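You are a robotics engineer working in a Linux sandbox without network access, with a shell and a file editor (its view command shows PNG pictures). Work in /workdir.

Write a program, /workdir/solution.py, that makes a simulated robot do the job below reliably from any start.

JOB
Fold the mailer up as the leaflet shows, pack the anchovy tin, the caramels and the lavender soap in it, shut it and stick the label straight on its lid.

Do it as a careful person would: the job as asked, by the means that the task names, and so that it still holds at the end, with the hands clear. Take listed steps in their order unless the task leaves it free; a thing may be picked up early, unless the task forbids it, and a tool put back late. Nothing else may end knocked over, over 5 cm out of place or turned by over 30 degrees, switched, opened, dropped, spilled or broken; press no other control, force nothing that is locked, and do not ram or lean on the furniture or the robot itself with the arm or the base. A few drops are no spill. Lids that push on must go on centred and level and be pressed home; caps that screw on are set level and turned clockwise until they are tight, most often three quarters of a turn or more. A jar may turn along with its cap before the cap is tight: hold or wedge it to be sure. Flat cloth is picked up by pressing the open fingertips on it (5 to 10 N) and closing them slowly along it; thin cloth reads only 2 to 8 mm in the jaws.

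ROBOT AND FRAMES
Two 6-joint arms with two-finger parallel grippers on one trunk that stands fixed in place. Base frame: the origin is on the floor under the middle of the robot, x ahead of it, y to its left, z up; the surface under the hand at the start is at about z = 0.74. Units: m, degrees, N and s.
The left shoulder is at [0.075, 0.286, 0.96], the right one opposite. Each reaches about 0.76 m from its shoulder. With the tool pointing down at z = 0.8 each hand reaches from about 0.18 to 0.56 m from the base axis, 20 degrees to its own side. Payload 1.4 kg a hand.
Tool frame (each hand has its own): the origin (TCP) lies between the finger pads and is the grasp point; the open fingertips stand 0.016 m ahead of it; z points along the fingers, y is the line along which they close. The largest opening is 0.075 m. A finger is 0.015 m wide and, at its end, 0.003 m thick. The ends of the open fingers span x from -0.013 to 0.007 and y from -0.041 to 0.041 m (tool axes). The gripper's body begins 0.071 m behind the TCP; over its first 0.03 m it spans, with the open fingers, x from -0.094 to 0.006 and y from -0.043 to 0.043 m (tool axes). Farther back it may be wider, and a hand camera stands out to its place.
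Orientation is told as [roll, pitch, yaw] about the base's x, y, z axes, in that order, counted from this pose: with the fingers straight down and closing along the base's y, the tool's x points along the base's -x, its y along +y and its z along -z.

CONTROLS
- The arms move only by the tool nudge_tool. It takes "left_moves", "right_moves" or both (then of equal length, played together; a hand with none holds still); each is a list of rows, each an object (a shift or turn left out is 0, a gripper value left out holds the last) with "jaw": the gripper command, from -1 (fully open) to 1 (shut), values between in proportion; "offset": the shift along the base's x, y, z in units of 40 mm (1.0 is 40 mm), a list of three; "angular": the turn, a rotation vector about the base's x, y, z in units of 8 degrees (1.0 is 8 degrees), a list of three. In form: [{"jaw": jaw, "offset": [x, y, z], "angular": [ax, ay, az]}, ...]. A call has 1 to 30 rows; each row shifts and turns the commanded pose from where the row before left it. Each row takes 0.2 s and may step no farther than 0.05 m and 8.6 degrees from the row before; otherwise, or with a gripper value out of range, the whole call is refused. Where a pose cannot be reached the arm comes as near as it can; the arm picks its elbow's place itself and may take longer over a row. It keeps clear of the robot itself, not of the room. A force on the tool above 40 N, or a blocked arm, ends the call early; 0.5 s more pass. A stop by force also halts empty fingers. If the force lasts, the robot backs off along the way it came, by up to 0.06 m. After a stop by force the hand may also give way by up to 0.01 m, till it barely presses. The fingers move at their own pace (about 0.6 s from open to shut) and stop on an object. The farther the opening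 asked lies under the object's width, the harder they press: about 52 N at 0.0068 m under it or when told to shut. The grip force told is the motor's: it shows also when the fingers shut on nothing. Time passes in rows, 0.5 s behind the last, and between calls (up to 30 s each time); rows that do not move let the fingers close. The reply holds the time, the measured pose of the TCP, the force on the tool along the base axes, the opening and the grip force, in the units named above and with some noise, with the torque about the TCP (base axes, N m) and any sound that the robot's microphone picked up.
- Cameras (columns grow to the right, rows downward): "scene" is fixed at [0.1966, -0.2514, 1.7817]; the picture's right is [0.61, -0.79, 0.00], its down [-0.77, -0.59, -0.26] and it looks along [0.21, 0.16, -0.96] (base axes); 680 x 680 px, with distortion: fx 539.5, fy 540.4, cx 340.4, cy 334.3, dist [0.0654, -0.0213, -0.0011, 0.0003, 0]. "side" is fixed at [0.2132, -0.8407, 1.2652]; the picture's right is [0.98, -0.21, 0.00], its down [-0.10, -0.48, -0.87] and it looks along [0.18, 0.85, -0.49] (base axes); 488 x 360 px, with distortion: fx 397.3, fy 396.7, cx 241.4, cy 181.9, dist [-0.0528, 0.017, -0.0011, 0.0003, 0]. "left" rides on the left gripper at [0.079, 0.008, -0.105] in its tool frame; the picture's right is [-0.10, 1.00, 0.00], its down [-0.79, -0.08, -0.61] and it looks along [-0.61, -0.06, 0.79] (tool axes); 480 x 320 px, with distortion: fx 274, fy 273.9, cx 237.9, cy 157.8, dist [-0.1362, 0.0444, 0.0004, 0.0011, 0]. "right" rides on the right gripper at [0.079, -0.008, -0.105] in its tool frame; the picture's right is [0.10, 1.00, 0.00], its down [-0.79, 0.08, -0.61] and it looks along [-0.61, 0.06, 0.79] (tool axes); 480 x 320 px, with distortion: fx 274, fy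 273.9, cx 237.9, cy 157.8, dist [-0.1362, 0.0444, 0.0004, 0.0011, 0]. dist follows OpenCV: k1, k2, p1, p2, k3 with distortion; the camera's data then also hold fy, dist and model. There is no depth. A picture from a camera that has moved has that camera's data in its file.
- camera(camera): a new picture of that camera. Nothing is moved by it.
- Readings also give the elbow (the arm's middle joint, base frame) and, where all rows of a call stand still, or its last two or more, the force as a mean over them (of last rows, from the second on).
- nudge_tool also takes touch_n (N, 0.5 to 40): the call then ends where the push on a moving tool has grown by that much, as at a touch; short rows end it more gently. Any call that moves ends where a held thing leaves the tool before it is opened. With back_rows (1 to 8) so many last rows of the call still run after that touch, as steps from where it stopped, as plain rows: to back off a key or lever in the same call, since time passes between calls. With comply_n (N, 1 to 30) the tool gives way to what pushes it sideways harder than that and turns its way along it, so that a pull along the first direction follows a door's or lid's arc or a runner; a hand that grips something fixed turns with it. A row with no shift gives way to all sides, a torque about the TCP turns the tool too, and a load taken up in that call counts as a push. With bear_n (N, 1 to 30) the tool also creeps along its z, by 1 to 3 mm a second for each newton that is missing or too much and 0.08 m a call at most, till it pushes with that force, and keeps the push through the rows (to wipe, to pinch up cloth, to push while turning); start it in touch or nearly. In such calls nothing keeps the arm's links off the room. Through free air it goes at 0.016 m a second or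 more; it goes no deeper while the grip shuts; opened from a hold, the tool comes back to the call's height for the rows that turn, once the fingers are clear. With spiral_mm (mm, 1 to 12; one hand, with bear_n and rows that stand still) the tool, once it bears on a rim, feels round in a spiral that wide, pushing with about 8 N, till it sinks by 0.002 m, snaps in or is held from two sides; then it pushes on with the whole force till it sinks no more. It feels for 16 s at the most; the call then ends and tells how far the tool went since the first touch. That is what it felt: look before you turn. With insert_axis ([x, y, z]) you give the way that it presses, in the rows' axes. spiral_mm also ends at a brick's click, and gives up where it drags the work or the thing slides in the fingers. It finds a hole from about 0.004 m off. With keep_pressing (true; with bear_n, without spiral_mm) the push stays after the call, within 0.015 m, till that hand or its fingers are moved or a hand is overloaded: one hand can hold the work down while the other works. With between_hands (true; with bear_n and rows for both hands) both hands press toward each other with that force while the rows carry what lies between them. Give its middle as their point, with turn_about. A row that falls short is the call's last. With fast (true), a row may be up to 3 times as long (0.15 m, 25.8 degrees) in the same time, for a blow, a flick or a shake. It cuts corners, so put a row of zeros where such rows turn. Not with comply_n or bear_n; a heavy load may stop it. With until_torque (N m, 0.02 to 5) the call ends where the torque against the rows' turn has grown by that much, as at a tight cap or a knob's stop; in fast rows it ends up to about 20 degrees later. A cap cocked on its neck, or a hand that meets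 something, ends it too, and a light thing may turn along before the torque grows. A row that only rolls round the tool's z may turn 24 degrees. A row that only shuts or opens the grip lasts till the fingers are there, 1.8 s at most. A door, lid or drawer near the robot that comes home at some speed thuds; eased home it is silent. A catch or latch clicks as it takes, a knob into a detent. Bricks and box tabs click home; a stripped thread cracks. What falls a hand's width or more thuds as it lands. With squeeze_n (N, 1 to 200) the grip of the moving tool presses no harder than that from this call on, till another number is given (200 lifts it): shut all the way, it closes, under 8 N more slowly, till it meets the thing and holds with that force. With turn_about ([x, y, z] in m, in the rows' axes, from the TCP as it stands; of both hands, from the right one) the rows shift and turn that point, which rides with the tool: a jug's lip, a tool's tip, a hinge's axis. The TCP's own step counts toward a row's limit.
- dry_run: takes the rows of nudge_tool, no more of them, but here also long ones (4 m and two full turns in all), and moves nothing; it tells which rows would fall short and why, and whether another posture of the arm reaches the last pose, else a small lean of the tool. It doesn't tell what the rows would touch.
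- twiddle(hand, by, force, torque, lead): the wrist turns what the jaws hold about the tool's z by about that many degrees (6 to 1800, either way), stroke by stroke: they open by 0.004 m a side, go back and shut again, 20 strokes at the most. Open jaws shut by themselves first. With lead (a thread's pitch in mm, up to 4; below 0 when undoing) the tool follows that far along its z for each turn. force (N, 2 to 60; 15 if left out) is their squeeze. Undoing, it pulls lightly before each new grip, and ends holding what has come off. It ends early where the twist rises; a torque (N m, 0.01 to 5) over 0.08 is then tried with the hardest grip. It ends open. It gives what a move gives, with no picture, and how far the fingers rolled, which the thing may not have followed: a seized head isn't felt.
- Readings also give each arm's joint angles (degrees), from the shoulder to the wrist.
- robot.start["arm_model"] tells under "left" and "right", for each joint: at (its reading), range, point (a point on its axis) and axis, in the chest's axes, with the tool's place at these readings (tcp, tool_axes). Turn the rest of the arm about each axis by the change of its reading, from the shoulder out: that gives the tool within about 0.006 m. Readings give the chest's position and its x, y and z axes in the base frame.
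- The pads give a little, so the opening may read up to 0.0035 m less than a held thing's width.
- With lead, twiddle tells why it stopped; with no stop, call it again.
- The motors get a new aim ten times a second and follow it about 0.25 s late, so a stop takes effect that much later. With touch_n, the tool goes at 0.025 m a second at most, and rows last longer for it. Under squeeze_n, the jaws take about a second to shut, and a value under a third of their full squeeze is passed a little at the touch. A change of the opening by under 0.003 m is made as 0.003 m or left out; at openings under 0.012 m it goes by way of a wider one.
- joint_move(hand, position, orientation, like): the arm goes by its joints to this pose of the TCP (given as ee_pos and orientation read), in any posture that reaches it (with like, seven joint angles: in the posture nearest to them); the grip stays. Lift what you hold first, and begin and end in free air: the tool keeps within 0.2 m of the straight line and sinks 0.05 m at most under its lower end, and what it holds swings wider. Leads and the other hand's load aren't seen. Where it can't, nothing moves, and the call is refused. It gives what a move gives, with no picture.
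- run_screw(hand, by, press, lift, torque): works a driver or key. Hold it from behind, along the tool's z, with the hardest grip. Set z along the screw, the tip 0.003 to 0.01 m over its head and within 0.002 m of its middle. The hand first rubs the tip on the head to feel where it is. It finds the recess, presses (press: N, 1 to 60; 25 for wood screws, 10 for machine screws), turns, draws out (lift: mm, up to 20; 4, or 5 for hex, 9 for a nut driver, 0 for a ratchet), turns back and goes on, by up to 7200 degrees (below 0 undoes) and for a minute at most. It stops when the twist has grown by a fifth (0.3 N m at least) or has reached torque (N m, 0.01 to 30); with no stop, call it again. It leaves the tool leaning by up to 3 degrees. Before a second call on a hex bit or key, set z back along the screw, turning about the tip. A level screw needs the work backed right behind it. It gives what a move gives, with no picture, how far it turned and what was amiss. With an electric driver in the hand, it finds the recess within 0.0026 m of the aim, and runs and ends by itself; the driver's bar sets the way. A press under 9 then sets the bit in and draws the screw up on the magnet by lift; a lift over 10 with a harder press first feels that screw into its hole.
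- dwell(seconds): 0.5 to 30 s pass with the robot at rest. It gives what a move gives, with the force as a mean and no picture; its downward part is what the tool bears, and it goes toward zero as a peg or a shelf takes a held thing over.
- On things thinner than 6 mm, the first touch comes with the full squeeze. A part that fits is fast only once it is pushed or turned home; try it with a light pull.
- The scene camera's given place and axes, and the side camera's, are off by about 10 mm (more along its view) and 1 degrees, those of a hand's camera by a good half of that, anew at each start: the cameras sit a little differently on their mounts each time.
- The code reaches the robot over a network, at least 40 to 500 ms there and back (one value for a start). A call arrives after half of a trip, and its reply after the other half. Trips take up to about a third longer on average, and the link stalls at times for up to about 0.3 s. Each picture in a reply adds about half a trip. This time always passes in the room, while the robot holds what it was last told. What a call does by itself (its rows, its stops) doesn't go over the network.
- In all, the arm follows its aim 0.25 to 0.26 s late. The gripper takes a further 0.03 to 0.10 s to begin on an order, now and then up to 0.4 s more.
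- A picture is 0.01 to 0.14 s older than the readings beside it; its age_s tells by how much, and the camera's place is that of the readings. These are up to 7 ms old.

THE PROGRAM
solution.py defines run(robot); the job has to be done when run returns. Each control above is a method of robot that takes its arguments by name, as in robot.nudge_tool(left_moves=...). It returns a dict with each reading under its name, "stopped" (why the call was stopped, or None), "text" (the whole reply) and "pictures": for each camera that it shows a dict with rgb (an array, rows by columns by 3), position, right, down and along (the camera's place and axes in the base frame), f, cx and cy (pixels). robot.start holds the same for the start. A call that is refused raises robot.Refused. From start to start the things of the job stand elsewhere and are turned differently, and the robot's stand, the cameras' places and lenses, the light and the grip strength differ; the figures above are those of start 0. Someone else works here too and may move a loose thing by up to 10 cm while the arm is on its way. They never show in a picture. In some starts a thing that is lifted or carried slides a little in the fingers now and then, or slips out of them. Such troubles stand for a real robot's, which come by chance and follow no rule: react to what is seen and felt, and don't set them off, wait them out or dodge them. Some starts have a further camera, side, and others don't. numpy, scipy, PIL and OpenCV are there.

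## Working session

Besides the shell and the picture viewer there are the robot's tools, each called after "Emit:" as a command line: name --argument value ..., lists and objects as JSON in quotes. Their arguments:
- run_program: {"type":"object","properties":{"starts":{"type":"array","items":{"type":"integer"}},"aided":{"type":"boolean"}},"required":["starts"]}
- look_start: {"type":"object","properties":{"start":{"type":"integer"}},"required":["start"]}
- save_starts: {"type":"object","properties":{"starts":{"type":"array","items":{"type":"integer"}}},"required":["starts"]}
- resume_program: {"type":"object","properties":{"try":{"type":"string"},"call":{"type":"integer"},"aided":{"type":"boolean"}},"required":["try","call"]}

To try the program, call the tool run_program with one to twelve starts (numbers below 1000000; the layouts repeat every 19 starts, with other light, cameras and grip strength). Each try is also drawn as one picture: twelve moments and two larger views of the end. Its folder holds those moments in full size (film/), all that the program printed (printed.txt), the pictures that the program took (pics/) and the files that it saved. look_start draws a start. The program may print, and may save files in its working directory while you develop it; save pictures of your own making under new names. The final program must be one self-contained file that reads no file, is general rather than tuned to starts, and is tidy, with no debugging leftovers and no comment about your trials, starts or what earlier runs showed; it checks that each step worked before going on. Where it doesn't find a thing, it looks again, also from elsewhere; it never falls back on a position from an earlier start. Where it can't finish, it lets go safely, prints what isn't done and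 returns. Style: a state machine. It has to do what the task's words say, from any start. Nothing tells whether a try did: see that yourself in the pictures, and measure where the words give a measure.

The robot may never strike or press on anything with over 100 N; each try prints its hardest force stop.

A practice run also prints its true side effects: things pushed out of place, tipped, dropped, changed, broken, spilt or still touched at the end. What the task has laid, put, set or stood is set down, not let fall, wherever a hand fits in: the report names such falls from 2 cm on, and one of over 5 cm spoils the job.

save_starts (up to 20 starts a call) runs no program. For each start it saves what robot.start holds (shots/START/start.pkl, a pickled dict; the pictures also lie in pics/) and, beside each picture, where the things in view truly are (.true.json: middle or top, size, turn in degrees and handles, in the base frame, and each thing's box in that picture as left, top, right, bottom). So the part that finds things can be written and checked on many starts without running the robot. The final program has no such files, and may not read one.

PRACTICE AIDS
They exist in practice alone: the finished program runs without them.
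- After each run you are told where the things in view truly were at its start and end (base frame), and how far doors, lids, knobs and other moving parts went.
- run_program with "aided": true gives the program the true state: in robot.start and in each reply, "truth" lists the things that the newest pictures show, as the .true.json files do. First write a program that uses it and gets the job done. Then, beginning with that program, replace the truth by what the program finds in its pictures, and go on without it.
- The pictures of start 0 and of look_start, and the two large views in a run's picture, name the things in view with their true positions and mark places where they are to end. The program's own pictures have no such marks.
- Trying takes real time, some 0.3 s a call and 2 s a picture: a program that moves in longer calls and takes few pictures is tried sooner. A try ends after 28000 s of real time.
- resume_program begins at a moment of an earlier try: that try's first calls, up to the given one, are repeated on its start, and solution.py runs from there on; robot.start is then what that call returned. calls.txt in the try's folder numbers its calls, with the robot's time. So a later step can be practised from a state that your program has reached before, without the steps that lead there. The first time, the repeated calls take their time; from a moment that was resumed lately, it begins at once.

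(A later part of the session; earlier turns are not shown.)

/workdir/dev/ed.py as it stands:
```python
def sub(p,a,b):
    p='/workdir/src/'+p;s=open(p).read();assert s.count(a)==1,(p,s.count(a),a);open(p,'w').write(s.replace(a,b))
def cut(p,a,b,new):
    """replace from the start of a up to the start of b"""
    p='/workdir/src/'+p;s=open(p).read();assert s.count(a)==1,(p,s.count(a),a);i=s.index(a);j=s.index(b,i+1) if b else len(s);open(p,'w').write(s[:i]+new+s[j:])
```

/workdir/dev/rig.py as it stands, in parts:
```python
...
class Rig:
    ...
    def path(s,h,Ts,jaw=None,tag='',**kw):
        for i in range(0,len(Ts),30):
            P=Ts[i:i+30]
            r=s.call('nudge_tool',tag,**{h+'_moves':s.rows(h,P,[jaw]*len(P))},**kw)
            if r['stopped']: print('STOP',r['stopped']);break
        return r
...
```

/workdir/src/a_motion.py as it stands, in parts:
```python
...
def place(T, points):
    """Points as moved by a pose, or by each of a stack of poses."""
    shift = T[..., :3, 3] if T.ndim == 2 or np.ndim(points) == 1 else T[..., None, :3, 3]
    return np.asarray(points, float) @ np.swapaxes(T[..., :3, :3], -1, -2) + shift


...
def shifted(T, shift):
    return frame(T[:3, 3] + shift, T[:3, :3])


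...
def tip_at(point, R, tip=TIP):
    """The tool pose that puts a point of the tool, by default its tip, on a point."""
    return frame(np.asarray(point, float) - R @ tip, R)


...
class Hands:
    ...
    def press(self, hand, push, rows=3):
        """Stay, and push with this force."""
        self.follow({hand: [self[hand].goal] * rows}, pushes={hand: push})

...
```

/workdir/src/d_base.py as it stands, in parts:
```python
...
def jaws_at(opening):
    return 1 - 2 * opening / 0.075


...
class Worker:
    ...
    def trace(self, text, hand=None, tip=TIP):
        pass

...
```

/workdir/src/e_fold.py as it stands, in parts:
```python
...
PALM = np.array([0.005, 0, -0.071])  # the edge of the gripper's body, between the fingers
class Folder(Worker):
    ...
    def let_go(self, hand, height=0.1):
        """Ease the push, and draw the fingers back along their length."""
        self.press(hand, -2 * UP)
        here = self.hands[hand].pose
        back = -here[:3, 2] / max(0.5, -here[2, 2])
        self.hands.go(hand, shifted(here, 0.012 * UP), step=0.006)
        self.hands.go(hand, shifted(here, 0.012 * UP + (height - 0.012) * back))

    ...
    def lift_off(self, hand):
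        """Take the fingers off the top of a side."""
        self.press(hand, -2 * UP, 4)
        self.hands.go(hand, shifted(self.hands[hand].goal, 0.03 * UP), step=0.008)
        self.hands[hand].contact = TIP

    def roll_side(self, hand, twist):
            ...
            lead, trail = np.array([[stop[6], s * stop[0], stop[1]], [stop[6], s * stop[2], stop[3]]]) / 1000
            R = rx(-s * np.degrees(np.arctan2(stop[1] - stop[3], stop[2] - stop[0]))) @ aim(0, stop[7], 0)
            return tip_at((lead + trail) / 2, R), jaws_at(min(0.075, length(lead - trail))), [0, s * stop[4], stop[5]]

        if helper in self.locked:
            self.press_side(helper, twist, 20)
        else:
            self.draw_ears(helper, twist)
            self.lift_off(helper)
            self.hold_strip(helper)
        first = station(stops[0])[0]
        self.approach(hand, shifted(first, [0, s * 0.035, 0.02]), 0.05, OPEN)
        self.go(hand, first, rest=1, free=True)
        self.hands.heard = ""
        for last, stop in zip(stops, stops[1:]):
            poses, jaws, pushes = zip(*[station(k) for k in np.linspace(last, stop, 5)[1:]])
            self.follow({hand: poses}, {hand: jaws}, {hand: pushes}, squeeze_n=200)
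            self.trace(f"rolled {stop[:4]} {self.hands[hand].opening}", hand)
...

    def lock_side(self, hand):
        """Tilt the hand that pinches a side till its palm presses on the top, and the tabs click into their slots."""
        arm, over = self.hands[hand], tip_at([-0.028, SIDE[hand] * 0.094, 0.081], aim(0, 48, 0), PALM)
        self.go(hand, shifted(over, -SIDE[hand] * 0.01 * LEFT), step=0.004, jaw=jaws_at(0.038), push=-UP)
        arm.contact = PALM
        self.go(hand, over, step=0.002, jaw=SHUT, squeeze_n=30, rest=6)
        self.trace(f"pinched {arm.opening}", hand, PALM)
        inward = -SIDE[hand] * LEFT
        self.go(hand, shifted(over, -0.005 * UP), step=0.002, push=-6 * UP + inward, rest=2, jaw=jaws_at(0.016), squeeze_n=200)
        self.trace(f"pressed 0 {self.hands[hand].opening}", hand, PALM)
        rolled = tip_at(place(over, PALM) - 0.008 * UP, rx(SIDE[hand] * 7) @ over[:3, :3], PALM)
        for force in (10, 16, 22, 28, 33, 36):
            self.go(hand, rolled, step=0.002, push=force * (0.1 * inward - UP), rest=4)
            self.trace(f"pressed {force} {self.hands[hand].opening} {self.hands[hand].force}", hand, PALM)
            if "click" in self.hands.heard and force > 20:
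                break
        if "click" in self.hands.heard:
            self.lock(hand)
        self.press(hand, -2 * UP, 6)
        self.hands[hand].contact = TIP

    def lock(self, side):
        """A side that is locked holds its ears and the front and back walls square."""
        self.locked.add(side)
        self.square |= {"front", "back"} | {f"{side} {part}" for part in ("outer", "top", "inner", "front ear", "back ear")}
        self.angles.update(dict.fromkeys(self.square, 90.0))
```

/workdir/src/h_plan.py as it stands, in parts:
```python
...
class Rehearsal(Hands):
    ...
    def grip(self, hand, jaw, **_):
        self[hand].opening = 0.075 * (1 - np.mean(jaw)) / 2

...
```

```bash
cd /workdir; cat src/a_motion.py
```

```text
import re
from collections import Counter, namedtuple
from contextlib import suppress
from types import SimpleNamespace

import numpy as np
import cv2
from scipy.spatial.transform import Rotation

HANDS = ("left", "right")
SIDE = {"left": 1.0, "right": -1.0}
OTHER = {"left": "right", "right": "left"}
TABLE = 0.74
OPEN, SHUT = -1.0, 1.0


class Trouble(Exception):
    """A step that could not be done."""


# ---------------------------------------------------------------- geometry

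def length(v):
    return np.linalg.norm(v, axis=-1)


def unit(v):
    v = np.asarray(v, float)
    return v / length(v)[..., None]


def turn(v):
    """Rotation matrix of a rotation vector."""
    return cv2.Rodrigues(np.asarray(v, float))[0]


def rx(degrees):
    return turn([np.radians(degrees), 0, 0])


def ry(degrees):
    return turn([0, np.radians(degrees), 0])


def rz(degrees):
    return turn([0, 0, np.radians(degrees)])


def frame(p=(0, 0, 0), R=np.eye(3)):
    T = np.eye(4)
    T[:3, :3] = R
    T[:3, 3] = p
    return T


def inverse(T):
    return frame(-T[:3, :3].T @ T[:3, 3], T[:3, :3].T)


def place(T, points):
    """Points as moved by a pose, or by each of a stack of poses."""
    shift = T[..., :3, 3] if T.ndim == 2 or np.ndim(points) == 1 else T[..., None, :3, 3]
    return np.asarray(points, float) @ np.swapaxes(T[..., :3, :3], -1, -2) + shift


def gap(A, B):
    """Shift and rotation vector that lead from pose B to pose A."""
    R = A[:3, :3] @ B[:3, :3].T
    axis = np.array([R[2, 1] - R[1, 2], R[0, 2] - R[2, 0], R[1, 0] - R[0, 1]]) / 2
    sine = np.sqrt(axis @ axis)
    angle = np.arctan2(sine, (np.trace(R) - 1) / 2)
    if angle > 3.0:
        return np.r_[A[:3, 3] - B[:3, 3], Rotation.from_matrix(R).as_rotvec()]
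    return np.r_[A[:3, 3] - B[:3, 3], axis * (angle / sine if sine > 1e-9 else 1.0)]


def moved(T, step):
    return frame(T[:3, 3] + step[:3], turn(step[3:]) @ T[:3, :3])


def shifted(T, shift):
    return frame(T[:3, 3] + shift, T[:3, :3])


def wrap(degrees, period=360.0):
    return (degrees + period / 2) % period - period / 2


def heading(T):
    return np.degrees(np.arctan2(T[1, 0], T[0, 0]))


def on_table(x, y, yaw):
    return frame([x, y, TABLE], rz(yaw))


DOWN = np.diag([-1.0, 1.0, -1.0])
TIP = np.array([0.001, 0.0, 0.016])


def aim(yaw=0.0, ahead=0.0, leftward=0.0):
    """Tool axes: fingers down, turned by yaw, then swung so that they point ahead and to the left."""
    return turn(np.radians([leftward, -ahead, 0])) @ rz(yaw) @ DOWN


def tip_at(point, R, tip=TIP):
    """The tool pose that puts a point of the tool, by default its tip, on a point."""
    return frame(np.asarray(point, float) - R @ tip, R)


def attitude(R):
    """The angles of aim that give these tool axes."""
    axis = np.cross([0, 0, -1.0], R[:, 2])
    sine = np.linalg.norm(axis)
    swing = axis * (np.arctan2(sine, -R[2, 2]) / sine if sine > 1e-9 else 1.0)
    return np.array([heading(turn(-swing) @ R @ DOWN), -np.degrees(swing[1]), np.degrees(swing[0])])


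def line(A, B, step=0.03, swing=5.0):
    """Poses from A to B with the tip on a straight line; the wrist never turns round the back."""
    a, b = place(A, TIP), place(B, TIP)
    first, change = attitude(A[:3, :3]), attitude(B[:3, :3]) - attitude(A[:3, :3])
    n = int(max(1, np.ceil(np.linalg.norm(b - a) / step), np.ceil(np.linalg.norm(change * [0.7, 1, 1]) / swing)))
    return [tip_at(a + (b - a) * k / n, aim(*(first + change * k / n))) for k in range(1, n + 1)]


# ---------------------------------------------------------------- arms

JOINTS = [0, 1, 3, 4, 5, 6]
WRIST = np.array([-0.044, 0.0, -0.1663, 1.0])  # where the last two axes meet, in the tool's frame
FRICTION = np.radians([0.35, 1.35, 1.15, 0.85, 0.8, 0.85])
SAG = np.radians([0.0, 0.0, 0.3, -0.1, 0.0, 0.0])
STIFFNESS = np.array([80.0, 80, 80, 10, 10, 10])
WRIST_SAG = np.radians([0, 0, 0, 1.0, 1.5, 0])
# Errors of an arm: joint zeros, gear ratios, give under weight, backlash, foot, camera mount.
ERROR_SIZES = np.r_[[0.03] * 6, [0.012] * 6, [0, 0.002, 0.003, 0.01, 0.01, 0], [0.002] * 6,
                    [0.003] * 3, [0.006] * 3, [0.005] * 3, [0.01] * 3] + 1e-9


class Arm:
    """Kinematics of one arm, its calibration, and the state of its command."""

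    contact = TIP
    adrift = False

    def __init__(self, name, start):
        model, chest = start["arm_model"][name], np.array(start["chest position"])
        self.name = name
        self.zero = np.radians(model["at"])[JOINTS]
        self.limits = np.radians(model["range"])[JOINTS]
        self.points = np.array(model["point"])[JOINTS] + chest
        self.axes = np.array([unit(model["axis"][j]) for j in JOINTS])
        self.lines = np.stack([np.c_[self.points, np.ones(6)], np.c_[self.axes, np.zeros(6)]], -1)
        self.twists = np.zeros((6, 4, 4))
        self.twists[:, :3, :3] = np.cross(self.axes[:, None], -np.eye(3))
        self.twists[:, :3, 3] = np.cross(self.points, self.axes)
        self.tool = frame(model["tcp"] + chest, Rotation.from_matrix(np.transpose(model["tool_axes"])).as_matrix())
        self.middle = np.radians([30, 35, 85, 55, 90, 0])
        self.errors = np.zeros(len(ERROR_SIZES))
        self.lead = np.c_[-SAG, FRICTION]
        self.doubt = np.tile(np.eye(2) * np.radians(0.4) ** 2, (6, 1, 1))
        self.read(start)
        self.restart()

    def chain(self, q):
        """The tool's pose, and a point and the direction of each joint's axis; q may be a stack."""
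        angles = (q - self.zero)[..., None, None]
        turns = np.eye(4) + np.sin(angles) * self.twists + (1 - np.cos(angles)) * (self.twists @ self.twists)
        for j in range(1, 6):
            turns[..., j, :, :] = turns[..., j - 1, :, :] @ turns[..., j, :, :]
        lines = turns @ self.lines
        return turns[..., 5, :, :] @ self.tool, lines[..., :3, 0], lines[..., :3, 1]

    def posture(self, T):
        """The joints, elbow up, for a stack of poses; beyond its reach the elbow comes out below zero."""
        T = inverse(self.foot(self.errors)) @ T
        s, z = SIDE[self.name], T[..., :3, 2]
        wrist = T[..., :3, :] @ WRIST - [0.06, s * 0.3, 0.96]
        swing = np.arctan2(wrist[..., 1], wrist[..., 0])
        ahead = np.stack([np.cos(swing), np.sin(swing), 0 * swing], -1)
        across = np.stack([-np.sin(swing), np.cos(swing), 0 * swing], -1)
        pitch = np.arctan2(-z[..., 2], (z * ahead).sum(-1))
        out = (wrist * ahead).sum(-1) - 0.02 - 0.074 * np.cos(pitch)
        up = wrist[..., 2] + 0.074 * np.sin(pitch)
        upper, fore, kink = 0.264, np.hypot(0.245, 0.06), np.arctan2(0.06, 0.245)
        cosine = (out ** 2 + up ** 2 - upper ** 2 - fore ** 2) / (2 * upper * fore)
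        bend = np.arccos(np.clip(cosine, -1, 1))
        shoulder = np.arctan2(out, up) - np.arctan2(fore * np.sin(bend), upper + fore * np.cos(bend))
        elbow = bend + kink - 3 * np.maximum(cosine - 1, 0)
        top = ahead * np.sin(pitch)[..., None] + np.cos(pitch)[..., None] * [0, 0, 1.0]
        roll = np.arctan2((T[..., :3, 1] * top).sum(-1), -(T[..., :3, 0] * top).sum(-1))
        sway = np.arcsin(np.clip((z * across).sum(-1), -1, 1))
        return np.stack([-s * swing, shoulder, elbow, pitch - shoulder - elbow + np.pi / 2, np.pi / 2 + s * sway, -s * roll], -1)

    def jacobian(self, q):
        T, points, axes = self.chain(q)
        r = T[:3, 3] - points
        return T, np.vstack([(axes[:, [1, 2, 0]] * r[:, [2, 0, 1]] - axes[:, [2, 0, 1]] * r[:, [1, 2, 0]]).T, axes.T])

    def weight(self, q):
        """Rough torque of the arm's weight about each joint."""
        T, points, axes = self.chain(q)
        centres = np.vstack([points[0], (points[1:5] + points[2:6]) / 2, place(T, [-0.035, 0, -0.11])])
        masses = 9.81 * np.array([0, 1.4, 1.0, 0.45, 0.4, 0.7])
        moments = np.cumsum((centres * masses[:, None])[::-1], 0)[::-1] - points * np.cumsum(masses[::-1])[::-1, None]
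        return axes[:, 1] * moments[:, 0] - axes[:, 0] * moments[:, 1]

    def joint_errors(self, errors, q, weight, play):
        return errors[:6] + errors[6:12] * (q - self.middle) + errors[12:18] * weight + errors[18:24] * play

    @staticmethod
    def foot(errors):
        return frame(errors[24:27], turn(errors[27:30]))

    def true_pose(self, errors, q, weight, play):
        return self.foot(errors) @ self.chain(q + self.joint_errors(errors, q, weight, play))[0]

    def recalibrate(self, errors):
        """Take new errors; the arm stays where it is."""
        self.errors = errors
        self.goal = self.true_pose(errors, self.goal_q, self.weight(self.goal_q), 0)

    def solve(self, T):
        """Joint readings at which the tool truly has the pose T."""
        q, T = self.posture(T), inverse(self.foot(self.errors)) @ T
        if self.room(q) > -10:
            now, J = self.jacobian(q)
            q = q + np.linalg.solve(J.T @ J + 1e-6 * np.eye(6), J.T @ gap(T, now))
        return q - self.joint_errors(self.errors, q - self.errors[:6], self.weight(q), 0)

    def room(self, q):
        """Degrees left to the nearest joint limit, or to the stretched elbow."""
        return np.degrees(np.minimum(np.minimum(q - self.limits[:, 0], self.limits[:, 1] - q).min(-1), q[..., 2] - np.radians(20)))

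    def slack(self, q):
        """Room (m) to the end of the reach and to the joints' limits, where a degree counts as 3 mm."""
        return np.minimum((self.room(q - self.errors[:6]) - 2.5) * 0.003, 0.516 * (1 - np.cos((q[..., 2] - 0.24) / 2)) - 0.008)

    def read(self, reply):
        R = Rotation.from_euler("xyz", reply[self.name + "_orientation"], degrees=True).as_matrix() @ DOWN
        self.read_pose = frame(reply[self.name + "_ee_pos"], R)
        q = np.radians(reply[self.name + "_joint angles"])[JOINTS]
        T, J = self.jacobian(q)
        trust = np.array([10, 10, 10, 1, 1, 1.0])
        J = J * trust[:, None]
        self.q = q + np.linalg.solve(J.T @ J + np.eye(6), J.T @ (gap(self.read_pose, T) * trust))
        self.opening = reply[self.name + "_opening"]
        self.force = np.array(reply[self.name + "_ft_force"])

    @property
    def pose(self):
        return self.true_pose(self.errors, self.q, self.weight(self.q), self.play)

    @property
    def tip(self):
        return place(self.pose, TIP)

    def restart(self):
        """Take the command to stand where the arm is."""
        self.command, self.goal_q = self.read_pose.copy(), self.q.copy()
        self.play, self.push, self.before = np.zeros(6), np.zeros(3), self.q.copy()
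        self.goal = self.pose

    def wanted(self):
        return self.goal_q - self.errors[18:24] * self.play

    def order(self):
        """The command that leads the joints by their friction, their sag and the push that is asked."""
        q = self.wanted()
        lead = self.lead[:, 0] + self.play * self.lead[:, 1] - WRIST_SAG * self.weight(q)
        give = self.levers(q).T @ self.push / STIFFNESS
        shares = np.linspace(0, 1, 41)
        trails = length((lead + np.outer(shares, give)) @ self.jacobian(q)[1][:3].T)
        give *= shares[trails < 0.058 + 0.0037 * length(self.push)].max(initial=0.0)  # an arm that trails by more counts as blocked
        return self.chain(np.clip(q + lead + give, self.limits[:, 0] + 0.04, self.limits[:, 1] - 0.04))[0]

    def levers(self, q):
        T, points, axes = self.chain(q)
        return np.cross(axes, place(T, self.contact) - points).T

    def felt(self):
        """The force with which the tip pushes, from how far the joints are held back."""
        levers = self.levers(self.q)
        torque = (self.wanted() - self.q) * STIFFNESS + levers.T @ self.push
        trust = 1 / (FRICTION * STIFFNESS)
        return np.linalg.lstsq(levers.T * trust[:, None], torque * trust, rcond=None)[0]

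    def plan(self, path, push=None):
        """The commands for a path of true poses; push is one force to ramp to, or one for each pose."""
        push = np.zeros(3) if push is None else np.asarray(push, float)
        pushes = push if push.ndim == 2 else np.linspace(self.push, push, len(path) + 1)[1:]
        joints, commands = [self.solve(T) for T in path], []
        if self.room(np.array(joints)).min() < min(1.5, self.room(self.goal_q) - 0.5):
            raise Trouble(f"the {self.name} hand can't reach {np.round(path[-1][:3, 3], 3)}")
        for T, q, self.push in zip(path, joints, pushes):
            self.play = np.clip(self.play + (q - self.goal_q) / np.radians(0.15), -1, 1)
            self.goal, self.goal_q = T, q
            commands.append(self.order())
        return commands

    def learn(self):
        """After a move in free air: refine by how much each joint has to be led."""
        miss, went = self.wanted() - self.q, self.q - self.before
        drift = np.radians(0.04 + 0.15 * min(1.0, np.abs(went).max() / 0.3)) ** 2
        for j in range(6):
            self.doubt[j] += np.eye(2) * drift
            sliding = went[j] * self.play[j] > np.radians(0.15)
            if abs(self.play[j]) > 0.9 and (sliding or miss[j] * self.play[j] > 0) and abs(miss[j]) < 0.05:
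                row = np.array([1.0, self.play[j]])
                gain = self.doubt[j] @ row / (row @ self.doubt[j] @ row + np.radians(0.13) ** 2)
                self.lead[j] = np.clip(self.lead[j] + gain * miss[j], [-0.017, 0.0], [0.017, 0.044])
                self.doubt[j] -= np.outer(gain, row @ self.doubt[j])

    def correct(self):
        """The command that takes up what the joints still lack."""
        miss = self.wanted() - self.q
        self.play = np.where(np.abs(miss) > np.radians([0.1, 0.15, 0.15, 0.25, 0.25, 0.4]), np.sign(miss), self.play)
        return self.order()

    def miss(self):
        return gap(self.goal, self.pose)


class Hands:
    """Moves both arms along paths of true tool poses."""

    carrying = False

    def __init__(self, robot):
        self.robot = robot
        self.arms = {h: Arm(h, robot.start) for h in HANDS}
        self.reply = robot.start
        self.heard = ""

    def __getitem__(self, hand):
        return self.arms[hand]

    def call(self, tool, **arguments):
        reply = getattr(self.robot, tool)(**arguments)
        self.heard += "".join(row for row in reply["text"].splitlines() if row.startswith("heard"))
        if "left_ee_pos" in reply:
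            self.reply = reply
            for arm in self.arms.values():
                arm.read(reply)
        return reply

    def send(self, commands, jaws=None, free=False, **options):
        """Play lists of commands, one for each hand that moves; free says that they end in free air."""
        count = max(len(c) for c in commands.values())
        commands = {h: [self[h].command] + c + c[-1:] * (count - len(c)) for h, c in commands.items()}
        jaws = {h: np.pad(np.atleast_1d(j), (0, count), "edge") for h, j in (jaws or {}).items() if j is not None}
        rows = []
        for k in range(count):
            steps = {h: gap(c[k + 1], c[k]) for h, c in commands.items()}
            parts = int(max(max(length(s[:3]) / 0.048, length(s[3:]) / 0.145) for s in steps.values())) + 1
            rows += [{h: (s / parts, {"jaw": float(jaws[h][k])} if h in jaws else {}) for h, s in steps.items()}] * parts
        for h in commands:
            self[h].before = self[h].q.copy()
        while rows:
            played = self.play(rows[:30], **options)
            if played is None:
                if max(length(gap(c[-1], self[h].command) * [1, 1, 1, 0.2, 0.2, 0.2]) for h, c in commands.items()) > 0.04:
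                    raise Trouble("an arm fell short of its path")
                break
            rows = rows[played:]
        for h in commands:
            if free and not self[h].adrift:
                self[h].learn()

    def play(self, rows, **options):
        """Play rows, each a step and a jaw for the hands that move. Gives how many are done, or None if one fell short.

        Card that springs from between the fingers stops the arms; they then take up their commands again.
        """
        reply = self.call("nudge_tool", **{h + "_moves": [{"offset": (row[h][0][:3] / 0.04).tolist(), **row[h][1],
                                                           "angular": (np.degrees(row[h][0][3:]) / 8).tolist()} for row in rows]
                                           for h in rows[0]}, **options)
        stop = reply["stopped"]
        short = re.search(r"(\w+) hand out of reach.*?row (\d+).*?short by ([\d.]+) m", reply["text"])
        last = re.search(r"row (\d+)", stop or "")
        played = int(last[1] if last else short[2] if short else len(rows))
        for h in rows[0]:
            for k, row in enumerate(rows[:played], 1):
                lost = float(short[3]) if short and short[1] == h and k == played else 0.0
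                self[h].command = moved(self[h].command, row[h][0] * max(0.0, 1 - lost / (length(row[h][0][:3]) + 1e-9)))
        for h, arm in self.arms.items():
            arm.adrift |= bool(stop or short and h in rows[0])
        if stop and (self.carrying or "left the tool" not in stop):
            for arm in self.arms.values():
                arm.restart()
            raise Trouble(stop)
        if stop:
            commands = {h: [arm.command] for h, arm in self.arms.items()}
            for arm in self.arms.values():
                arm.command = arm.read_pose.copy()
            self.send(commands)
        return None if short and not stop else played

    def ease(self, hand):
        """Take the lead out of the command: the hand stays where it is, and pushes no more."""
        arm, command = self[hand], self[hand].command
        arm.restart()
        arm.command = command
        self.send({hand: line(command, arm.order(), 0.015) + [arm.order()] * 2})

    def anchor(self, hand):
        """In free air: make sure that the command stands where it is thought to."""
        arm = self[hand]
        angles = Rotation.from_matrix(arm.command[:3, :3] @ DOWN).as_euler("xyz", degrees=True)
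        try:
            self.call("joint_move", hand=hand, position=arm.command[:3, 3].tolist(), orientation=angles.tolist(),
                      like=self.reply[hand + "_joint angles"])
            arm.adrift = False
        except self.robot.Refused:
            arm.adrift = True

    def follow(self, paths, jaws=None, rest=0, pushes=None, **options):
        commands = {h: self[h].plan(path, (pushes or {}).get(h)) for h, path in paths.items()}
        self.send({h: c + c[-1:] * rest for h, c in commands.items()}, jaws, **options)

    def go(self, hand, *poses, step=0.03, jaw=None, rest=0, push=None, **options):
        """Straight lines through the poses, slowly over the last stretch."""
        path = [self[hand].goal]
        for T in poses:
            path += line(path[-1], T, step)
        path[-1:] = line(path[-2], path[-1], 0.0101)
        self.follow({hand: path[1:]}, {hand: jaw}, rest, {hand: push}, **options)

    def press(self, hand, push, rows=3):
        """Stay, and push with this force."""
        self.follow({hand: [self[hand].goal] * rows}, pushes={hand: push})

    def settle(self, hand, within=0.0012, tries=3):
        """In free air: correct the command till the tip is where it should be."""
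        arm = self[hand]
        for _ in range(tries):
            miss = arm.miss()
            if np.linalg.norm(miss[:3]) < within and np.linalg.norm(miss[3:]) < 0.015:
                break
            self.send({hand: [arm.correct()] * 2}, free=True)

    def limber(self):
        """Rock all joints a little, to learn their friction."""
        middle = {h: np.clip(arm.goal_q, arm.limits[:, 0] + 0.12, arm.limits[:, 1] - 0.12) for h, arm in self.arms.items()}
        for sign in (1, -1, 1, -1):
            paths = {}
            for h, arm in self.arms.items():
                end = middle[h] + sign * np.radians([2, 2, -2, 2, 2, 2])
                paths[h] = [arm.true_pose(arm.errors, q, arm.weight(q), 0) for q in np.linspace(arm.goal_q, end, 5)[1:]]
            self.follow(paths, rest=1, free=True)

    def grip(self, hand, jaw, **options):
        self.send({hand: [self[hand].command] * 2}, {hand: jaw}, **options)

    def picture(self, camera):
        return self.call("camera", camera=camera)["pictures"][camera]
```

```bash
cd /workdir; cat src/b_mailer.py src/h_plan.py; cat dev/rl.sh dev/res.sh dev/rig2.py
```

```text
# ---------------------------------------------------------------- the things
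# The mailer's own frame: origin under the middle of the floor panel, x toward the lid, y to the left, z up.

CARD = 0.0028
UP = np.array([0.0, 0.0, 1.0])


def mirrored(half):
    return half + [(x, -y) for x, y in half[::-1]]


def cut_blank():
    """Each panel as (parent, point on its crease, direction away from the crease, outline on the flat blank)."""
    notch = [(-120.8 + 11 * np.cos(a), 11 * np.sin(a)) for a in np.radians([22, 56, 90])]
    tuck = [(236.8, 81.5), (274, 81.5), (286, 77), (292.8, 62)]
    ear = [(61, 95), (61, 148), (103.5, 148), (117.8, 122.5), (119, 95)]
    wing = [(124, 87.5), (128, 100), (136.8, 112), (173.5, 140), (210.5, 140), (229.5, 87.5)]
    panels = {
        "floor": (None, (0, 0), (1, 0), mirrored([(-59, 98.3), (59, 98.3)])),
        "front": ("floor", (-59, 0), (-1, 0), mirrored(notch + [(-120.8, 95), (-59, 95)])),
        "back": ("floor", (59, 0), (1, 0), mirrored([(59, 95), (122.2, 95)])),
        "lid": ("back", (122.2, 0), (1, 0), mirrored([(122.2, 87.5), (236.8, 87.5)])),
        "tuck": ("lid", (236.8, 0), (1, 0), mirrored(tuck)),
    }
    for hand, s in SIDE.items():
        sided = {
            "front ear": ("front", 95, [(-x, y) for x, y in ear]),
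            "back ear": ("back", 95, ear),
            "wing": ("lid", 87.5, wing),
            "outer": ("floor", 98.3, [(-59.8, 98.3), (-59.8, 161.3), (59.8, 161.3), (59.8, 98.3)]),
            "top": (hand + " outer", 161.3, [(-56, 161.3), (-56, 168.2), (56, 168.2), (56, 161.3)]),
            "inner": (hand + " top", 168.2, [(-56, 168.2), (-53, 227), (53, 227), (56, 168.2)]),
        }
        for name, (parent, crease, outline) in sided.items():
            panels[f"{hand} {name}"] = (parent, (0, s * crease), (0, s), [(x, s * y) for x, y in outline])
    return {name: (parent, np.r_[np.array(point) / 1000, CARD / 2], np.r_[out, 0.0], np.array(outline) / 1000)
            for name, (parent, point, out, outline) in panels.items()}


PANELS = cut_blank()


def folded(angles):
    """For each panel, the pose that takes points of the flat blank to their folded place."""
    poses = {None: np.eye(4)}
    for name, (parent, point, out, _) in PANELS.items():
        R = turn(np.array([out[1], -out[0], 0]) * np.radians(angles.get(name, 0.0)))
        poses[name] = poses[parent] @ frame(point - R @ point, R)
    return poses


def hinges(panel):
    """The creases between a panel and the floor."""
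    return [] if panel == "floor" else [panel] + hinges(PANELS[panel][0])


def rectangle(length, width):
    return np.array([(1, 1), (-1, 1), (-1, -1), (1, -1)]) * [length / 2, width / 2]


CREASES = [name for name in PANELS if name != "floor"]
GOODS = {
    "anchovy tin": {"size": (0.092, 0.048, 0.018), "hand": "left", "bed": 0.054, "lean": 10},
    "caramels": {"size": (0.085, 0.042, 0.018), "hand": "left", "bed": -0.057, "lean": -10},
    "lavender soap": {"size": (0.062, 0.040, 0.018), "hand": "right", "bed": -0.003, "lean": 0},
}
LABEL = rectangle(0.092, 0.091)  # in the feeder's frame, whose x points from the label's free end into the feeder
FEEDER, FEEDER_TOP = rectangle(0.118, 0.12) + [0.036, 0], 0.075
LEAFLET = frame(R=ry(-59))  # the sheet, in the frame of the middle of its lower edge


# ---------------------------------------------------------------- making room

COARSE = BALLS[(RADII >= 0.025) | (BALLS[:, 0] == 3) & (BALLS[:, 3] > 0.005) | (BALLS[:, 3] == -0.086) & (abs(BALLS[:, 2]) > 0.02)
               | (BALLS[:, 1] == -0.1)]
PIVOT = np.array([0.04, 0.0, 0.0])  # the middle of the blank
HOME = on_table(0, 0, 0)
AMPLE, LEAST = 0.022, 0.006


def thinned(points, step=0.012):
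    return np.unique(np.round(points / step), axis=0) * step


def apart(poses, pose):
    """How far poses on the table are from one; a turn counts by how far it takes a point 0.15 m out."""
    return np.hypot(length(poses[..., :3, 3] - pose[:3, 3]), 0.15 * length(poses[..., :3, 0] - pose[:3, 0]))


class Puppet:
    """An arm in a rehearsal: it is always where it is told to be."""

    goal, contact, opening, force = HOME, TIP, 0.0, np.zeros(3)
    pose = property(lambda self: self.goal)
    tip = property(lambda self: place(self.goal, TIP))


class Rehearsal(Hands):
    """Stands in for the hands, and notes where they and the card would go."""

    def __init__(self, worker):
        self.worker, self.arms = worker, {h: Puppet() for h in HANDS}
        self.stops, self.pairs, self.card = {}, [], np.zeros((0, 3))

    def call(self, *_, **__):
        pass

    settle = call

    def grip(self, hand, jaw, **_):
        self[hand].opening = 0.075 * (1 - np.mean(jaw)) / 2

    def follow(self, paths, jaws=None, rest=0, pushes=None, **_):
        for hand, path in paths.items():
            arm, jaw, push = self[hand], (jaws or {}).get(hand), (pushes or {}).get(hand)
            if jaw is not None:
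                self.grip(hand, jaw)
            stops = zip(path, np.broadcast_to(0.0 if push is None else push, (len(path), 3)))
            for arm.goal, push in list(stops)[::-5][::-1]:
                self.stops.setdefault(hand, []).append((arm.goal, place(arm.goal, arm.contact), push, arm.opening))
        if len(self.stops) == 2:
            self.pairs.append([len(self.stops[h]) - 1 for h in HANDS])
        self.card, self.heard = thinned(np.vstack([self.card, place(HOME, self.worker.outline())])), "click"


class Understudy(Closer):
    """Goes through a step without moving or looking, with the mailer at the origin."""

    box = HOME

    def __init__(self, worker):
        self.hands, self.sight = Rehearsal(self), SimpleNamespace(root=worker.sight.root)
        self.angles, self.square, self.locked = dict(worker.angles), set(worker.square), set(worker.locked)
        self.folds, self.loads = {}, {}

    def check(self, *_):
        pass

    expect = take_views = check

    def approach(self, hand, local, height, jaw=None):
        self.follow({hand: [local]}, {hand: jaw})

    reach = approach

    def pack(self, name):
        for height in (0.0, 0.1):
            self.approach(GOODS[name]["hand"], self.bed(name) @ shifted(GRASP, height * UP), height, jaws_at(0.05))

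    def stick_label(self, tilt, lean):
        self.lay_label(lean)
        self.dab_label()


class Planner(Closer):
    """Finds a place at which the arms have room for the next steps, and slides the mailer there."""

    def rehearsals(self, steps):
        """For each step in turn, a rehearsal of each of its ways."""
        worker = self
        for step in steps:
            doubles = [Understudy(worker) for _ in step.ways]
            for worker, way in zip(doubles, step.ways):
                getattr(worker, step.moves)(*way)
            yield [double.hands for double in doubles]

    def card_room(self, points):
        """How far the card keeps from the robot and from the things that are to stay where they are."""
        return np.min([off_robot(self.hands["right"], points)] + [slab.distance(points) for slab in self.solids(*GOODS)], 0).min(-1)

    def margins(self, rehearsal, stations):
        """The least room that a rehearsed step has with the mailer at each station."""
        if len(stations) > 150:
            return np.concatenate([self.margins(rehearsal, part) for part in np.array_split(stations, len(stations) // 100 + 1)])
        shifts, radii, ordered = stations @ inverse(HOME), COARSE[:, 4], {}
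        rooms = [self.card_room(place(shifts, rehearsal.card))]
        rooms += [stations[:, :3, 3] @ normal - offset - 0.03 for normal, offset in self.edges]
        for hand, stops in rehearsal.stops.items():
            arm, (poses, points, pushes, openings) = self.hands[hand], map(np.array, zip(*stops))
            q, points, pushes = arm.posture(shifts[:, None] @ poses), place(shifts, points), pushes @ np.swapaxes(shifts[:, :3, :3], 1, 2)
            _, origins, axes = arm.chain(q)
            led = q - arm.errors[:6] + (np.cross(axes, points[..., None, :] - origins) * pushes[..., None, :]).sum(-1) / STIFFNESS
            balls, ordered[hand] = balls_at(arm, q, openings, COARSE), balls_at(arm, led, openings, COARSE)
            rooms += [np.minimum(arm.slack(q) + 0.004, (arm.room(led) + 4) * 0.003).min(1),
                      (off_robot(arm, ordered[hand]) - radii).min((1, 2)) + 0.004]
            rooms += [(slab.distance(balls) - radii).min((1, 2)) for slab in self.solids(*GOODS)]
            rooms += [np.where(pushes[..., 2] < -0.9, points @ normal - offset + 0.01, 1).min(1) for normal, offset in self.edges]
        if rehearsal.pairs:
            near, (left, right) = COARSE[:, 0] < 2, (ordered[h][:, list(stops)] for h, stops in zip(HANDS, zip(*rehearsal.pairs)))
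            rooms += [between(one[:, :, near], radii[near], other, radii).min(1) + 0.002 for one, other in ((left, right), (right, left))]
        return np.min(rooms, 0)

    def best_station(self, steps):
        """Where to do the next steps, and which of them: a lack of room is weighed against sliding the mailer once more."""
        places = [(x, y, yaw) for x in np.arange(0.3, 0.49, 0.02) for y in np.arange(-0.09, 0.25, 0.03) for yaw in range(-24, 41, 8)]
        stations = np.array([self.box] + [on_table(*p) for p in places])
        rooms = np.array([np.max([self.margins(way, stations) for way in ways], 0) for ways in self.rehearsals(steps)])
        lacks = (np.maximum(AMPLE - rooms, 0) / 0.014) ** 2 + 0.5 * apart(stations, on_table(0.38, 0, 0))
        ahead, stays = np.zeros(len(stations)), 0
        for lack in lacks[::-1]:
            stays = 1 + stays * (ahead <= ahead.min() + 1)
            ahead = lack + np.minimum(ahead, ahead.min() + 1)
        far = apart(stations, self.box)
        best = (ahead + 2 * far + (far > 1e-4)).argmin()
        self.trace(f"station for {stays[best]} steps, worth {rooms[:stays[best], best].min() * 1e3:.0f}")
        return stations[best], steps[:stays[best]]

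    def way_to(self, station):
        """Poses of the mailer, close together, that lead to a station: by way of a place where it has room to turn."""
        first, last = (np.r_[place(T, PIVOT)[:2], heading(T)] for T in (self.box, station))
        outline, ways = thinned(self.outline()), []
        for swing in {wrap(last[2] - first[2]), (last[2] - first[2]) % 360, (last[2] - first[2]) % -360}:
            end = np.r_[last[:2], first[2] + swing]
            ways += [[first, end]] + [[first, np.r_[spot, first[2]], np.r_[spot, end[2]], end]
                                      for spot in [first[:2], last[:2], *plane(0.3, 0.5, -0.08, 0.21, 0, 0.04).reshape(-1, 3)[:, :2]]]

        def poses(way):
            stops = [stop for a, b in zip(way, way[1:])
                     for stop in np.linspace(a, b, int(np.ceil(length((b - a) * [1, 1, 0.0035]) / 0.02)) + 1)[1:]]
            return np.array([on_table(*stop) @ frame(-PIVOT) for stop in [first] + stops])

        def worth(path):
            room = np.min([self.card_room(place(path, outline))] + [place(path, PIVOT) @ n - offset - 0.06 for n, offset in self.edges], 0)
            return np.minimum(room - min(room[0] - 0.002, room[-1] - 0.002, AMPLE), 0).sum() - 0.0005 * len(path)

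        return max(map(poses, ways), key=worth)

    def handhold(self, hand, to):
        """The local pose in which a hand presses on the mailer to slide it to a pose, and the point of the tool that presses."""
        spot = frame([-0.005, SIDE[hand] * (0.14 if self.angles[hand + " outer"] < 15 else 0.035), CARD])
        if max(self.angles["front"], self.angles["back"]) < 25:
            middle, swing = place(self.box, [0.03, 0, CARD]), wrap(heading(to) - heading(self.box))
            nearer = [0.38, 0.0, middle[2]] - (middle + place(to, [0.03, 0, CARD])) / 2
            spot = inverse(self.box) @ frame(middle + nearer * min(1, 0.045 / length(nearer)), rz(-swing / 2)) @ frame(SIDE[hand] * 0.08 * LEFT)
        poses, point = [spot @ tip_at([0, 0, 0], sided(hand, yaw, ahead, leftward))
                        for leftward in (-25, -38, -15) for ahead in (10, 25, -5) for yaw in (0, 30, -30, -60, 60, -90)], TIP
        if hand in self.locked:
            poses, point = [self.on_side(hand, -0.005, twist) for twist in (14, 28, 0, 42, -14)], FLANK
        among, beyond = self.router(hand, SHUT), Router(self.hands, hand, self.solids(*GOODS), 0.0)
        beyond.other = place(to @ inverse(self.box), beyond.other)
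        rooms = np.minimum(among.room(self.box @ frame(0.012 * UP) @ poses), beyond.room(to @ poses))
        return poses[np.minimum(rooms, 0.015 if point is TIP else 0.008).argmax()], point

    def slide(self, path):
        """Press on the mailer with both hands and take it along some poses."""
        holds, start = {}, self.box
        for hand in sorted(HANDS, key=lambda h: -SIDE[h] * self.hands[h].tip[1]):
            pose, self.hands[hand].contact = holds[hand] = self.handhold(hand, path[-1])
            self.travel(hand, start @ shifted(pose, 0.015 * UP), 0.05 + pose[2, 3], SHUT)
        self.look(cameras=["scene", *HANDS])
        if apart(start, self.box) > 0.012:
            raise Moved("the mailer has moved")
        self.follow({h: line(shifted(pose, 0.015 * UP), pose, 0.005) for h, (pose, _) in holds.items()}, pushes=dict.fromkeys(HANDS, -4 * UP), rest=2)
        self.take_along(HANDS, np.array([moved(A, gap(B, A) * k) for A, B in zip([self.box, *path], path) for k in (0.33, 0.67, 1)]) @ inverse(self.box))
        self.sight.suppose("mailer", path[-1])
        self.expect(self.look(0.012), "the mailer can't be seen")

    def low_points(self, rehearsal, station):
        """Where the card and the hands come near the table in a rehearsed step."""
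        shift, points = station @ inverse(HOME), [place(station @ inverse(HOME), rehearsal.card)]
        for hand, stops in rehearsal.stops.items():
            poses, _, _, openings = map(np.array, zip(*stops))
            balls = balls_at(self.hands[hand], self.hands[hand].posture(shift @ poses), openings)
            points += [(balls + RADII[:, None] * way).reshape(-1, 3) for way in np.vstack([np.eye(3), -np.eye(3)])]
        points = np.vstack(points)
        return thinned(points[points[:, 2] < TABLE + 0.03], 0.008)

    def clear(self, now, later):
        """Move the goods that lie at some points, to where they won't be in the way later either."""
        for name in GOODS:
            if name in self.sight.heights and not self.inside(name) and self.solid(name).distance(now).min() < 0.012:
                self.trace(f"clearing {name}")
                self.clear_away(name, np.vstack([now, later()]))
                self.park(GOODS[name]["hand"])

    def arrange(self, steps, enough):
        """Make room for the first of the steps, unless it has enough. Gives the way to do it that has the most."""
        def busy():
            return np.vstack([self.low_points(max(ways, key=lambda way: min(AMPLE, self.margins(way, station[None])[0])), station)
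                              for ways in self.rehearsals(covered) if ways[0].pairs])

        def rooms():
            return np.minimum([self.margins(way, self.box[None])[0] for way in ways], AMPLE)

        ways, station, covered = next(self.rehearsals(steps)), self.box, steps
        self.trace(f"rooms {rooms() * 1e3}")
        if rooms().max() < enough:
            station, covered = self.best_station(steps)
        if apart(station, self.box) > 0.001:
            path = self.way_to(station)
            self.trace(f"to {station[:2, 3] * 1e3} {heading(station):.0f} in {len(path)}")
            self.clear(place(path, thinned(self.outline())).reshape(-1, 3), busy)
            for stroke in np.array_split(path[1:], (len(path) + 4) // 6):
                self.slide(stroke)
            for _ in range(2):
                if rooms().max() < LEAST + 0.004 or apart(station, self.box) > 0.012:
                    self.slide([station])
            for hand in HANDS:
                self.park(hand)
            self.trace(f"rooms {rooms() * 1e3}")
        best = rooms().argmax()
        if ways[best].pairs:
            self.clear(self.low_points(ways[best], self.box), busy)
        return steps[0].ways[best]
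#!/bin/bash
cd /workdir; r=$(ls runs | tail -1); echo $r $(date +%H:%M); grep -E "drawn|pressed|pinched|rolled|SEE mailer|!!|Error" runs/$r/trace.txt | cut -c1-130
python dev/lg.py $r $1 $2 ${3:-right} ${4:-RT,RI,RO,F,B} 2>&1 | cut -c1-125
#!/bin/bash
# res.sh RUN_start CALL "drive args"
cat > /workdir/solution.py <<EOT
import sys; sys.path.insert(0,'/workdir/dev')
from rig2 import *
def run(robot):
    w,spy=begin(robot,'$1',$2); drive(w,$3)
EOT
cat /workdir/solution.py
"""Harness for the vision-driven program: tracing against truth, snapshots, look logs."""
from devrun import *
from sol import *
import time,copy,traceback
cv2.setNumThreads(1)
NAMES={'mailer front wall':'front','mailer back wall':'back','mailer lid':'lid','mailer tuck flap':'tuck'}
for h in HANDS:
    NAMES.update({f'mailer {h} front ear':f'{h} front ear',f'mailer {h} back ear':f'{h} back ear',f'mailer {h} lid wing':f'{h} wing',f'mailer {h} outer wall':f'{h} outer',f'mailer {h} wall top':f'{h} top',f'mailer {h} inner wall':f'{h} inner'})
AB={n:(''.join(w[0] for w in n.split()).upper()) for n in CREASES}
def true_pose(spy,n):
    t=spy.truth.get('label' if n=='feeder' else n)
    return t and on_table(*t['centre'][:2],t['yaw']+90*(n in('mailer','feeder','label')))
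def _trace(self,text,hand=None,tip=TIP):
    spy=getattr(self.hands,'robot',None)
    if spy is None: return
    s=''
    if hand:
        a=self.hands[hand];I=inverse(self.box)
        s=f" {hand[0]} {place(I@a.pose,tip)*1e3} miss {(place(I@a.goal,tip)-place(I@a.pose,tip))*1e3} felt {I[:3,:3]@a.felt()}"
    print(f"  [{spy.n}] {text}{s}")
Worker.trace=_trace
_view=Sight.view
def view(self,camera,picture=None):
    v=_view(self,camera,picture);spy=self.hands.robot;v.n=getattr(spy,'n',0)
    if hasattr(spy,'fresh'): v.fresh=set(spy.fresh)
    return v
Sight.view=view
_locate=Worker.locate
def locate(self,thing,stirred=0.0,slack={},anywhere=False):
    spy=self.hands.robot
    if spy is None: return _locate(self,thing,stirred,slack,anywhere)
    rec=(thing,stirred,slack,self.sight.state.copy(),self.sight.doubt.astype(np.float32),dict(self.sight.heights),self.sight.root,dict(self.angles),[v.n for v in self.views])
    for v in self.views:
        if v.n not in spy.views:
            w=copy.copy(v);w.rgb=cv2.imencode('.png',np.clip(v.rgb*150,0,255).astype(np.uint8))[1];w.hidden=cv2.imencode('.png',v.hidden.astype(np.uint8))[1];w.shades={};spy.views[v.n]=1;pickle.dump(('view',v.n,w),spy.looks)
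    t0=time.time();ok=_locate(self,thing,stirred,slack,anywhere);fresh=set().union(*[v.fresh for v in self.views]);pickle.dump(('look',spy.n,rec,spy.truth,fresh),spy.looks);spy.looks.flush()
    s=f"  [{spy.n}] SEE {thing} {'' if ok else 'UNSEEN'}"
    if thing in self.sight.heights:
        P=self.sight.pose(thing);T=true_pose(spy,thing) if thing!='feeder' or not getattr(self,'peeled',0) else None;s+=' %.0f %.0f y%.1f'%(*P[:2,3]*1e3,heading(P))
        if T is not None: s+=' err %.0f %.0f %.1f'%(*(P-T)[:2,3]*1e3,wrap(heading(P)-heading(T),180 if thing in GOODS else 360))
    if thing=='mailer':
        tr={NAMES[n]:t['now'] for n,t in spy.truth.items() if n in NAMES and n in fresh};last=spy.__dict__.setdefault('lastA',{})
        for c,a in self.angles.items():
            if abs(a-last.get(c,0))>2 or (c in tr and abs(a-tr[c])>4): s+=f" {AB[c]}={a:.0f}"+(f"({tr[c]:.0f})" if c in tr else '');last[c]=a
    print(s,'%.1fs'%(time.time()-t0));return ok
Worker.locate=locate
def top():
    return getattr(S,'Job',Worker)
def begin(robot,run=None,n=0):
    spy=Spy(robot,n);spy.views={};spy.looks=open('looks.pkl','wb');pickle.dump(('start',robot.start),spy.looks);sys.stdout=open('trace.txt','w',buffering=1)
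    if run is None: w=top()(Hands(spy))
    else:
        w,tr=restore(run,n);w.__class__=top();w.hands.robot=spy;spy.truth={**tr,**spy.truth};w.views=[]
        if 'rolled' in w.__dict__: w.square=set();w.locked=set();[w.lock(h) for h in w.__dict__.pop('rolled')]
        for k,v in top()(w.hands).__dict__.items(): w.__dict__.setdefault(k,v)
    return w,spy
def keep(w):
    v=w.views;w.views=[];st=w.__dict__.pop('step',None);snap((w,w.hands.robot.truth),w.hands);w.views=v;w.step=st
def drive(w,state='choosing',until=None,most=99,mishaps=3,tries=3):
    """Run the state machine; stop before a step whose name holds `until`."""
    spy=w.hands.robot;n=0;n0=spy.n;t0=time.time()
    try:
        while state:
            if state=='choosing' and spy.n>n0: keep(w)
            if state=='recovering' and w.mishaps>=mishaps or state=='arranging' and w.attempts[w.step.name]>tries: break
            if state=='arranging':
                n+=1
                if n>most or until and until in w.step.name: break
            if hasattr(w,'advance'): state=w.advance(state)
            else: state=getattr(w,state)()
    except Exception: traceback.print_exc(file=sys.stdout)
    finally: print('END',state,spy.n,'%.0fs'%(time.time()-t0),time.strftime('%H:%M'),spy.angles(),'|',spy.box());finish(spy)
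_init=Trouble.__init__
def _ti(s,*a): _init(s,*a);print('  !!',*a,[f.name for f in traceback.extract_stack()][-6:-1])
Trouble.__init__=_ti
def finish(spy):
    import resource
    print('cpu %.0fs mem %dMB'%(time.process_time(),resource.getrusage(0).ru_maxrss/1024));sys.stdout.flush();sys.stdout=sys.__stdout__
```

```bash
cd /workdir; cat dev/ed.py; python - <<'E'
import sys; sys.path.insert(0,'dev')
from ed import *
cut('e_fold.py','    def lock_side(self, hand):','    def lock(self, side):','''    def lock_side(self, hand):
        """Tilt the hand that pinches a side till its palm presses on the top, and the tabs click into their slots.

        A firm pinch brings the tabs over the slots, a light one keeps them there, and the open jaws let them slide home.
        """
        s, arm = SIDE[hand], self.hands[hand]
        over, inward = tip_at([-0.028, s * 0.094, 0.081], aim(0, 48, 0), PALM), -s * LEFT
        self.go(hand, shifted(over, 0.01 * inward), step=0.004, jaw=jaws_at(0.038), push=-UP)
        arm.contact = PALM
        self.go(hand, over, step=0.002, jaw=SHUT, squeeze_n=30, rest=6)
        self.trace(f"pinched {arm.opening}", hand, PALM)
        self.hands.grip(hand, jaws_at(0.016), squeeze_n=200)
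        self.trace(f"pinched {arm.opening}", hand, PALM)
        self.go(hand, over, jaw=SHUT, squeeze_n=5, rest=6, push=-UP)
        self.trace(f"pinched {arm.opening}", hand, PALM)
        for force in (10, 18, 26):
            self.go(hand, shifted(over, -0.005 * UP), step=0.002, push=force * (0.05 * inward - UP), rest=3)
            self.trace(f"pressed {force} {arm.opening} {arm.force}", hand, PALM)
        rolled = tip_at(place(over, PALM) - 0.008 * UP, rx(s * 7) @ over[:3, :3], PALM)
        for force in (22, 28, 33, 36):
            self.go(hand, rolled, step=0.002, push=force * (0.1 * inward - UP), rest=4, jaw=jaws_at(0.016), squeeze_n=200)
            self.trace(f"pressed {force} {arm.opening} {arm.force}", hand, PALM)
            if "click" in self.hands.heard and force > 25:
                break
        if "click" in self.hands.heard:
            self.lock(hand)
        self.press(hand, -2 * UP, 6)
        arm.contact = TIP

''')
sub('e_fold.py','''        self.lift_off(helper)
        if hand not in self.locked:''','''        self.lift_off(helper) if helper in self.locked else self.let_go(helper)
        if hand not in self.locked:''')
E
sed -n '/def lock_side/,/def lock(/p' src/e_fold.py | head -8; cat solution.py
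```

```text
def sub(p,a,b):
    p='/workdir/src/'+p;s=open(p).read();assert s.count(a)==1,(p,s.count(a),a);open(p,'w').write(s.replace(a,b))
def cut(p,a,b,new):
    """replace from the start of a up to the start of b"""
    p='/workdir/src/'+p;s=open(p).read();assert s.count(a)==1,(p,s.count(a),a);i=s.index(a);j=s.index(b,i+1) if b else len(s);open(p,'w').write(s[:i]+new+s[j:])
    def lock_side(self, hand):
        """Tilt the hand that pinches a side till its palm presses on the top, and the tabs click into their slots.

        A firm pinch brings the tabs over the slots, a light one keeps them there, and the open jaws let them slide home.
        """
        s, arm = SIDE[hand], self.hands[hand]
        over, inward = tip_at([-0.028, s * 0.094, 0.081], aim(0, 48, 0), PALM), -s * LEFT
        self.go(hand, shifted(over, 0.01 * inward), step=0.004, jaw=jaws_at(0.038), push=-UP)
import sys; sys.path.insert(0,'/workdir/dev')
from rig2 import *
def run(robot):
    w,spy=begin(robot,'077_start5',549); drive(w,most=1)
```

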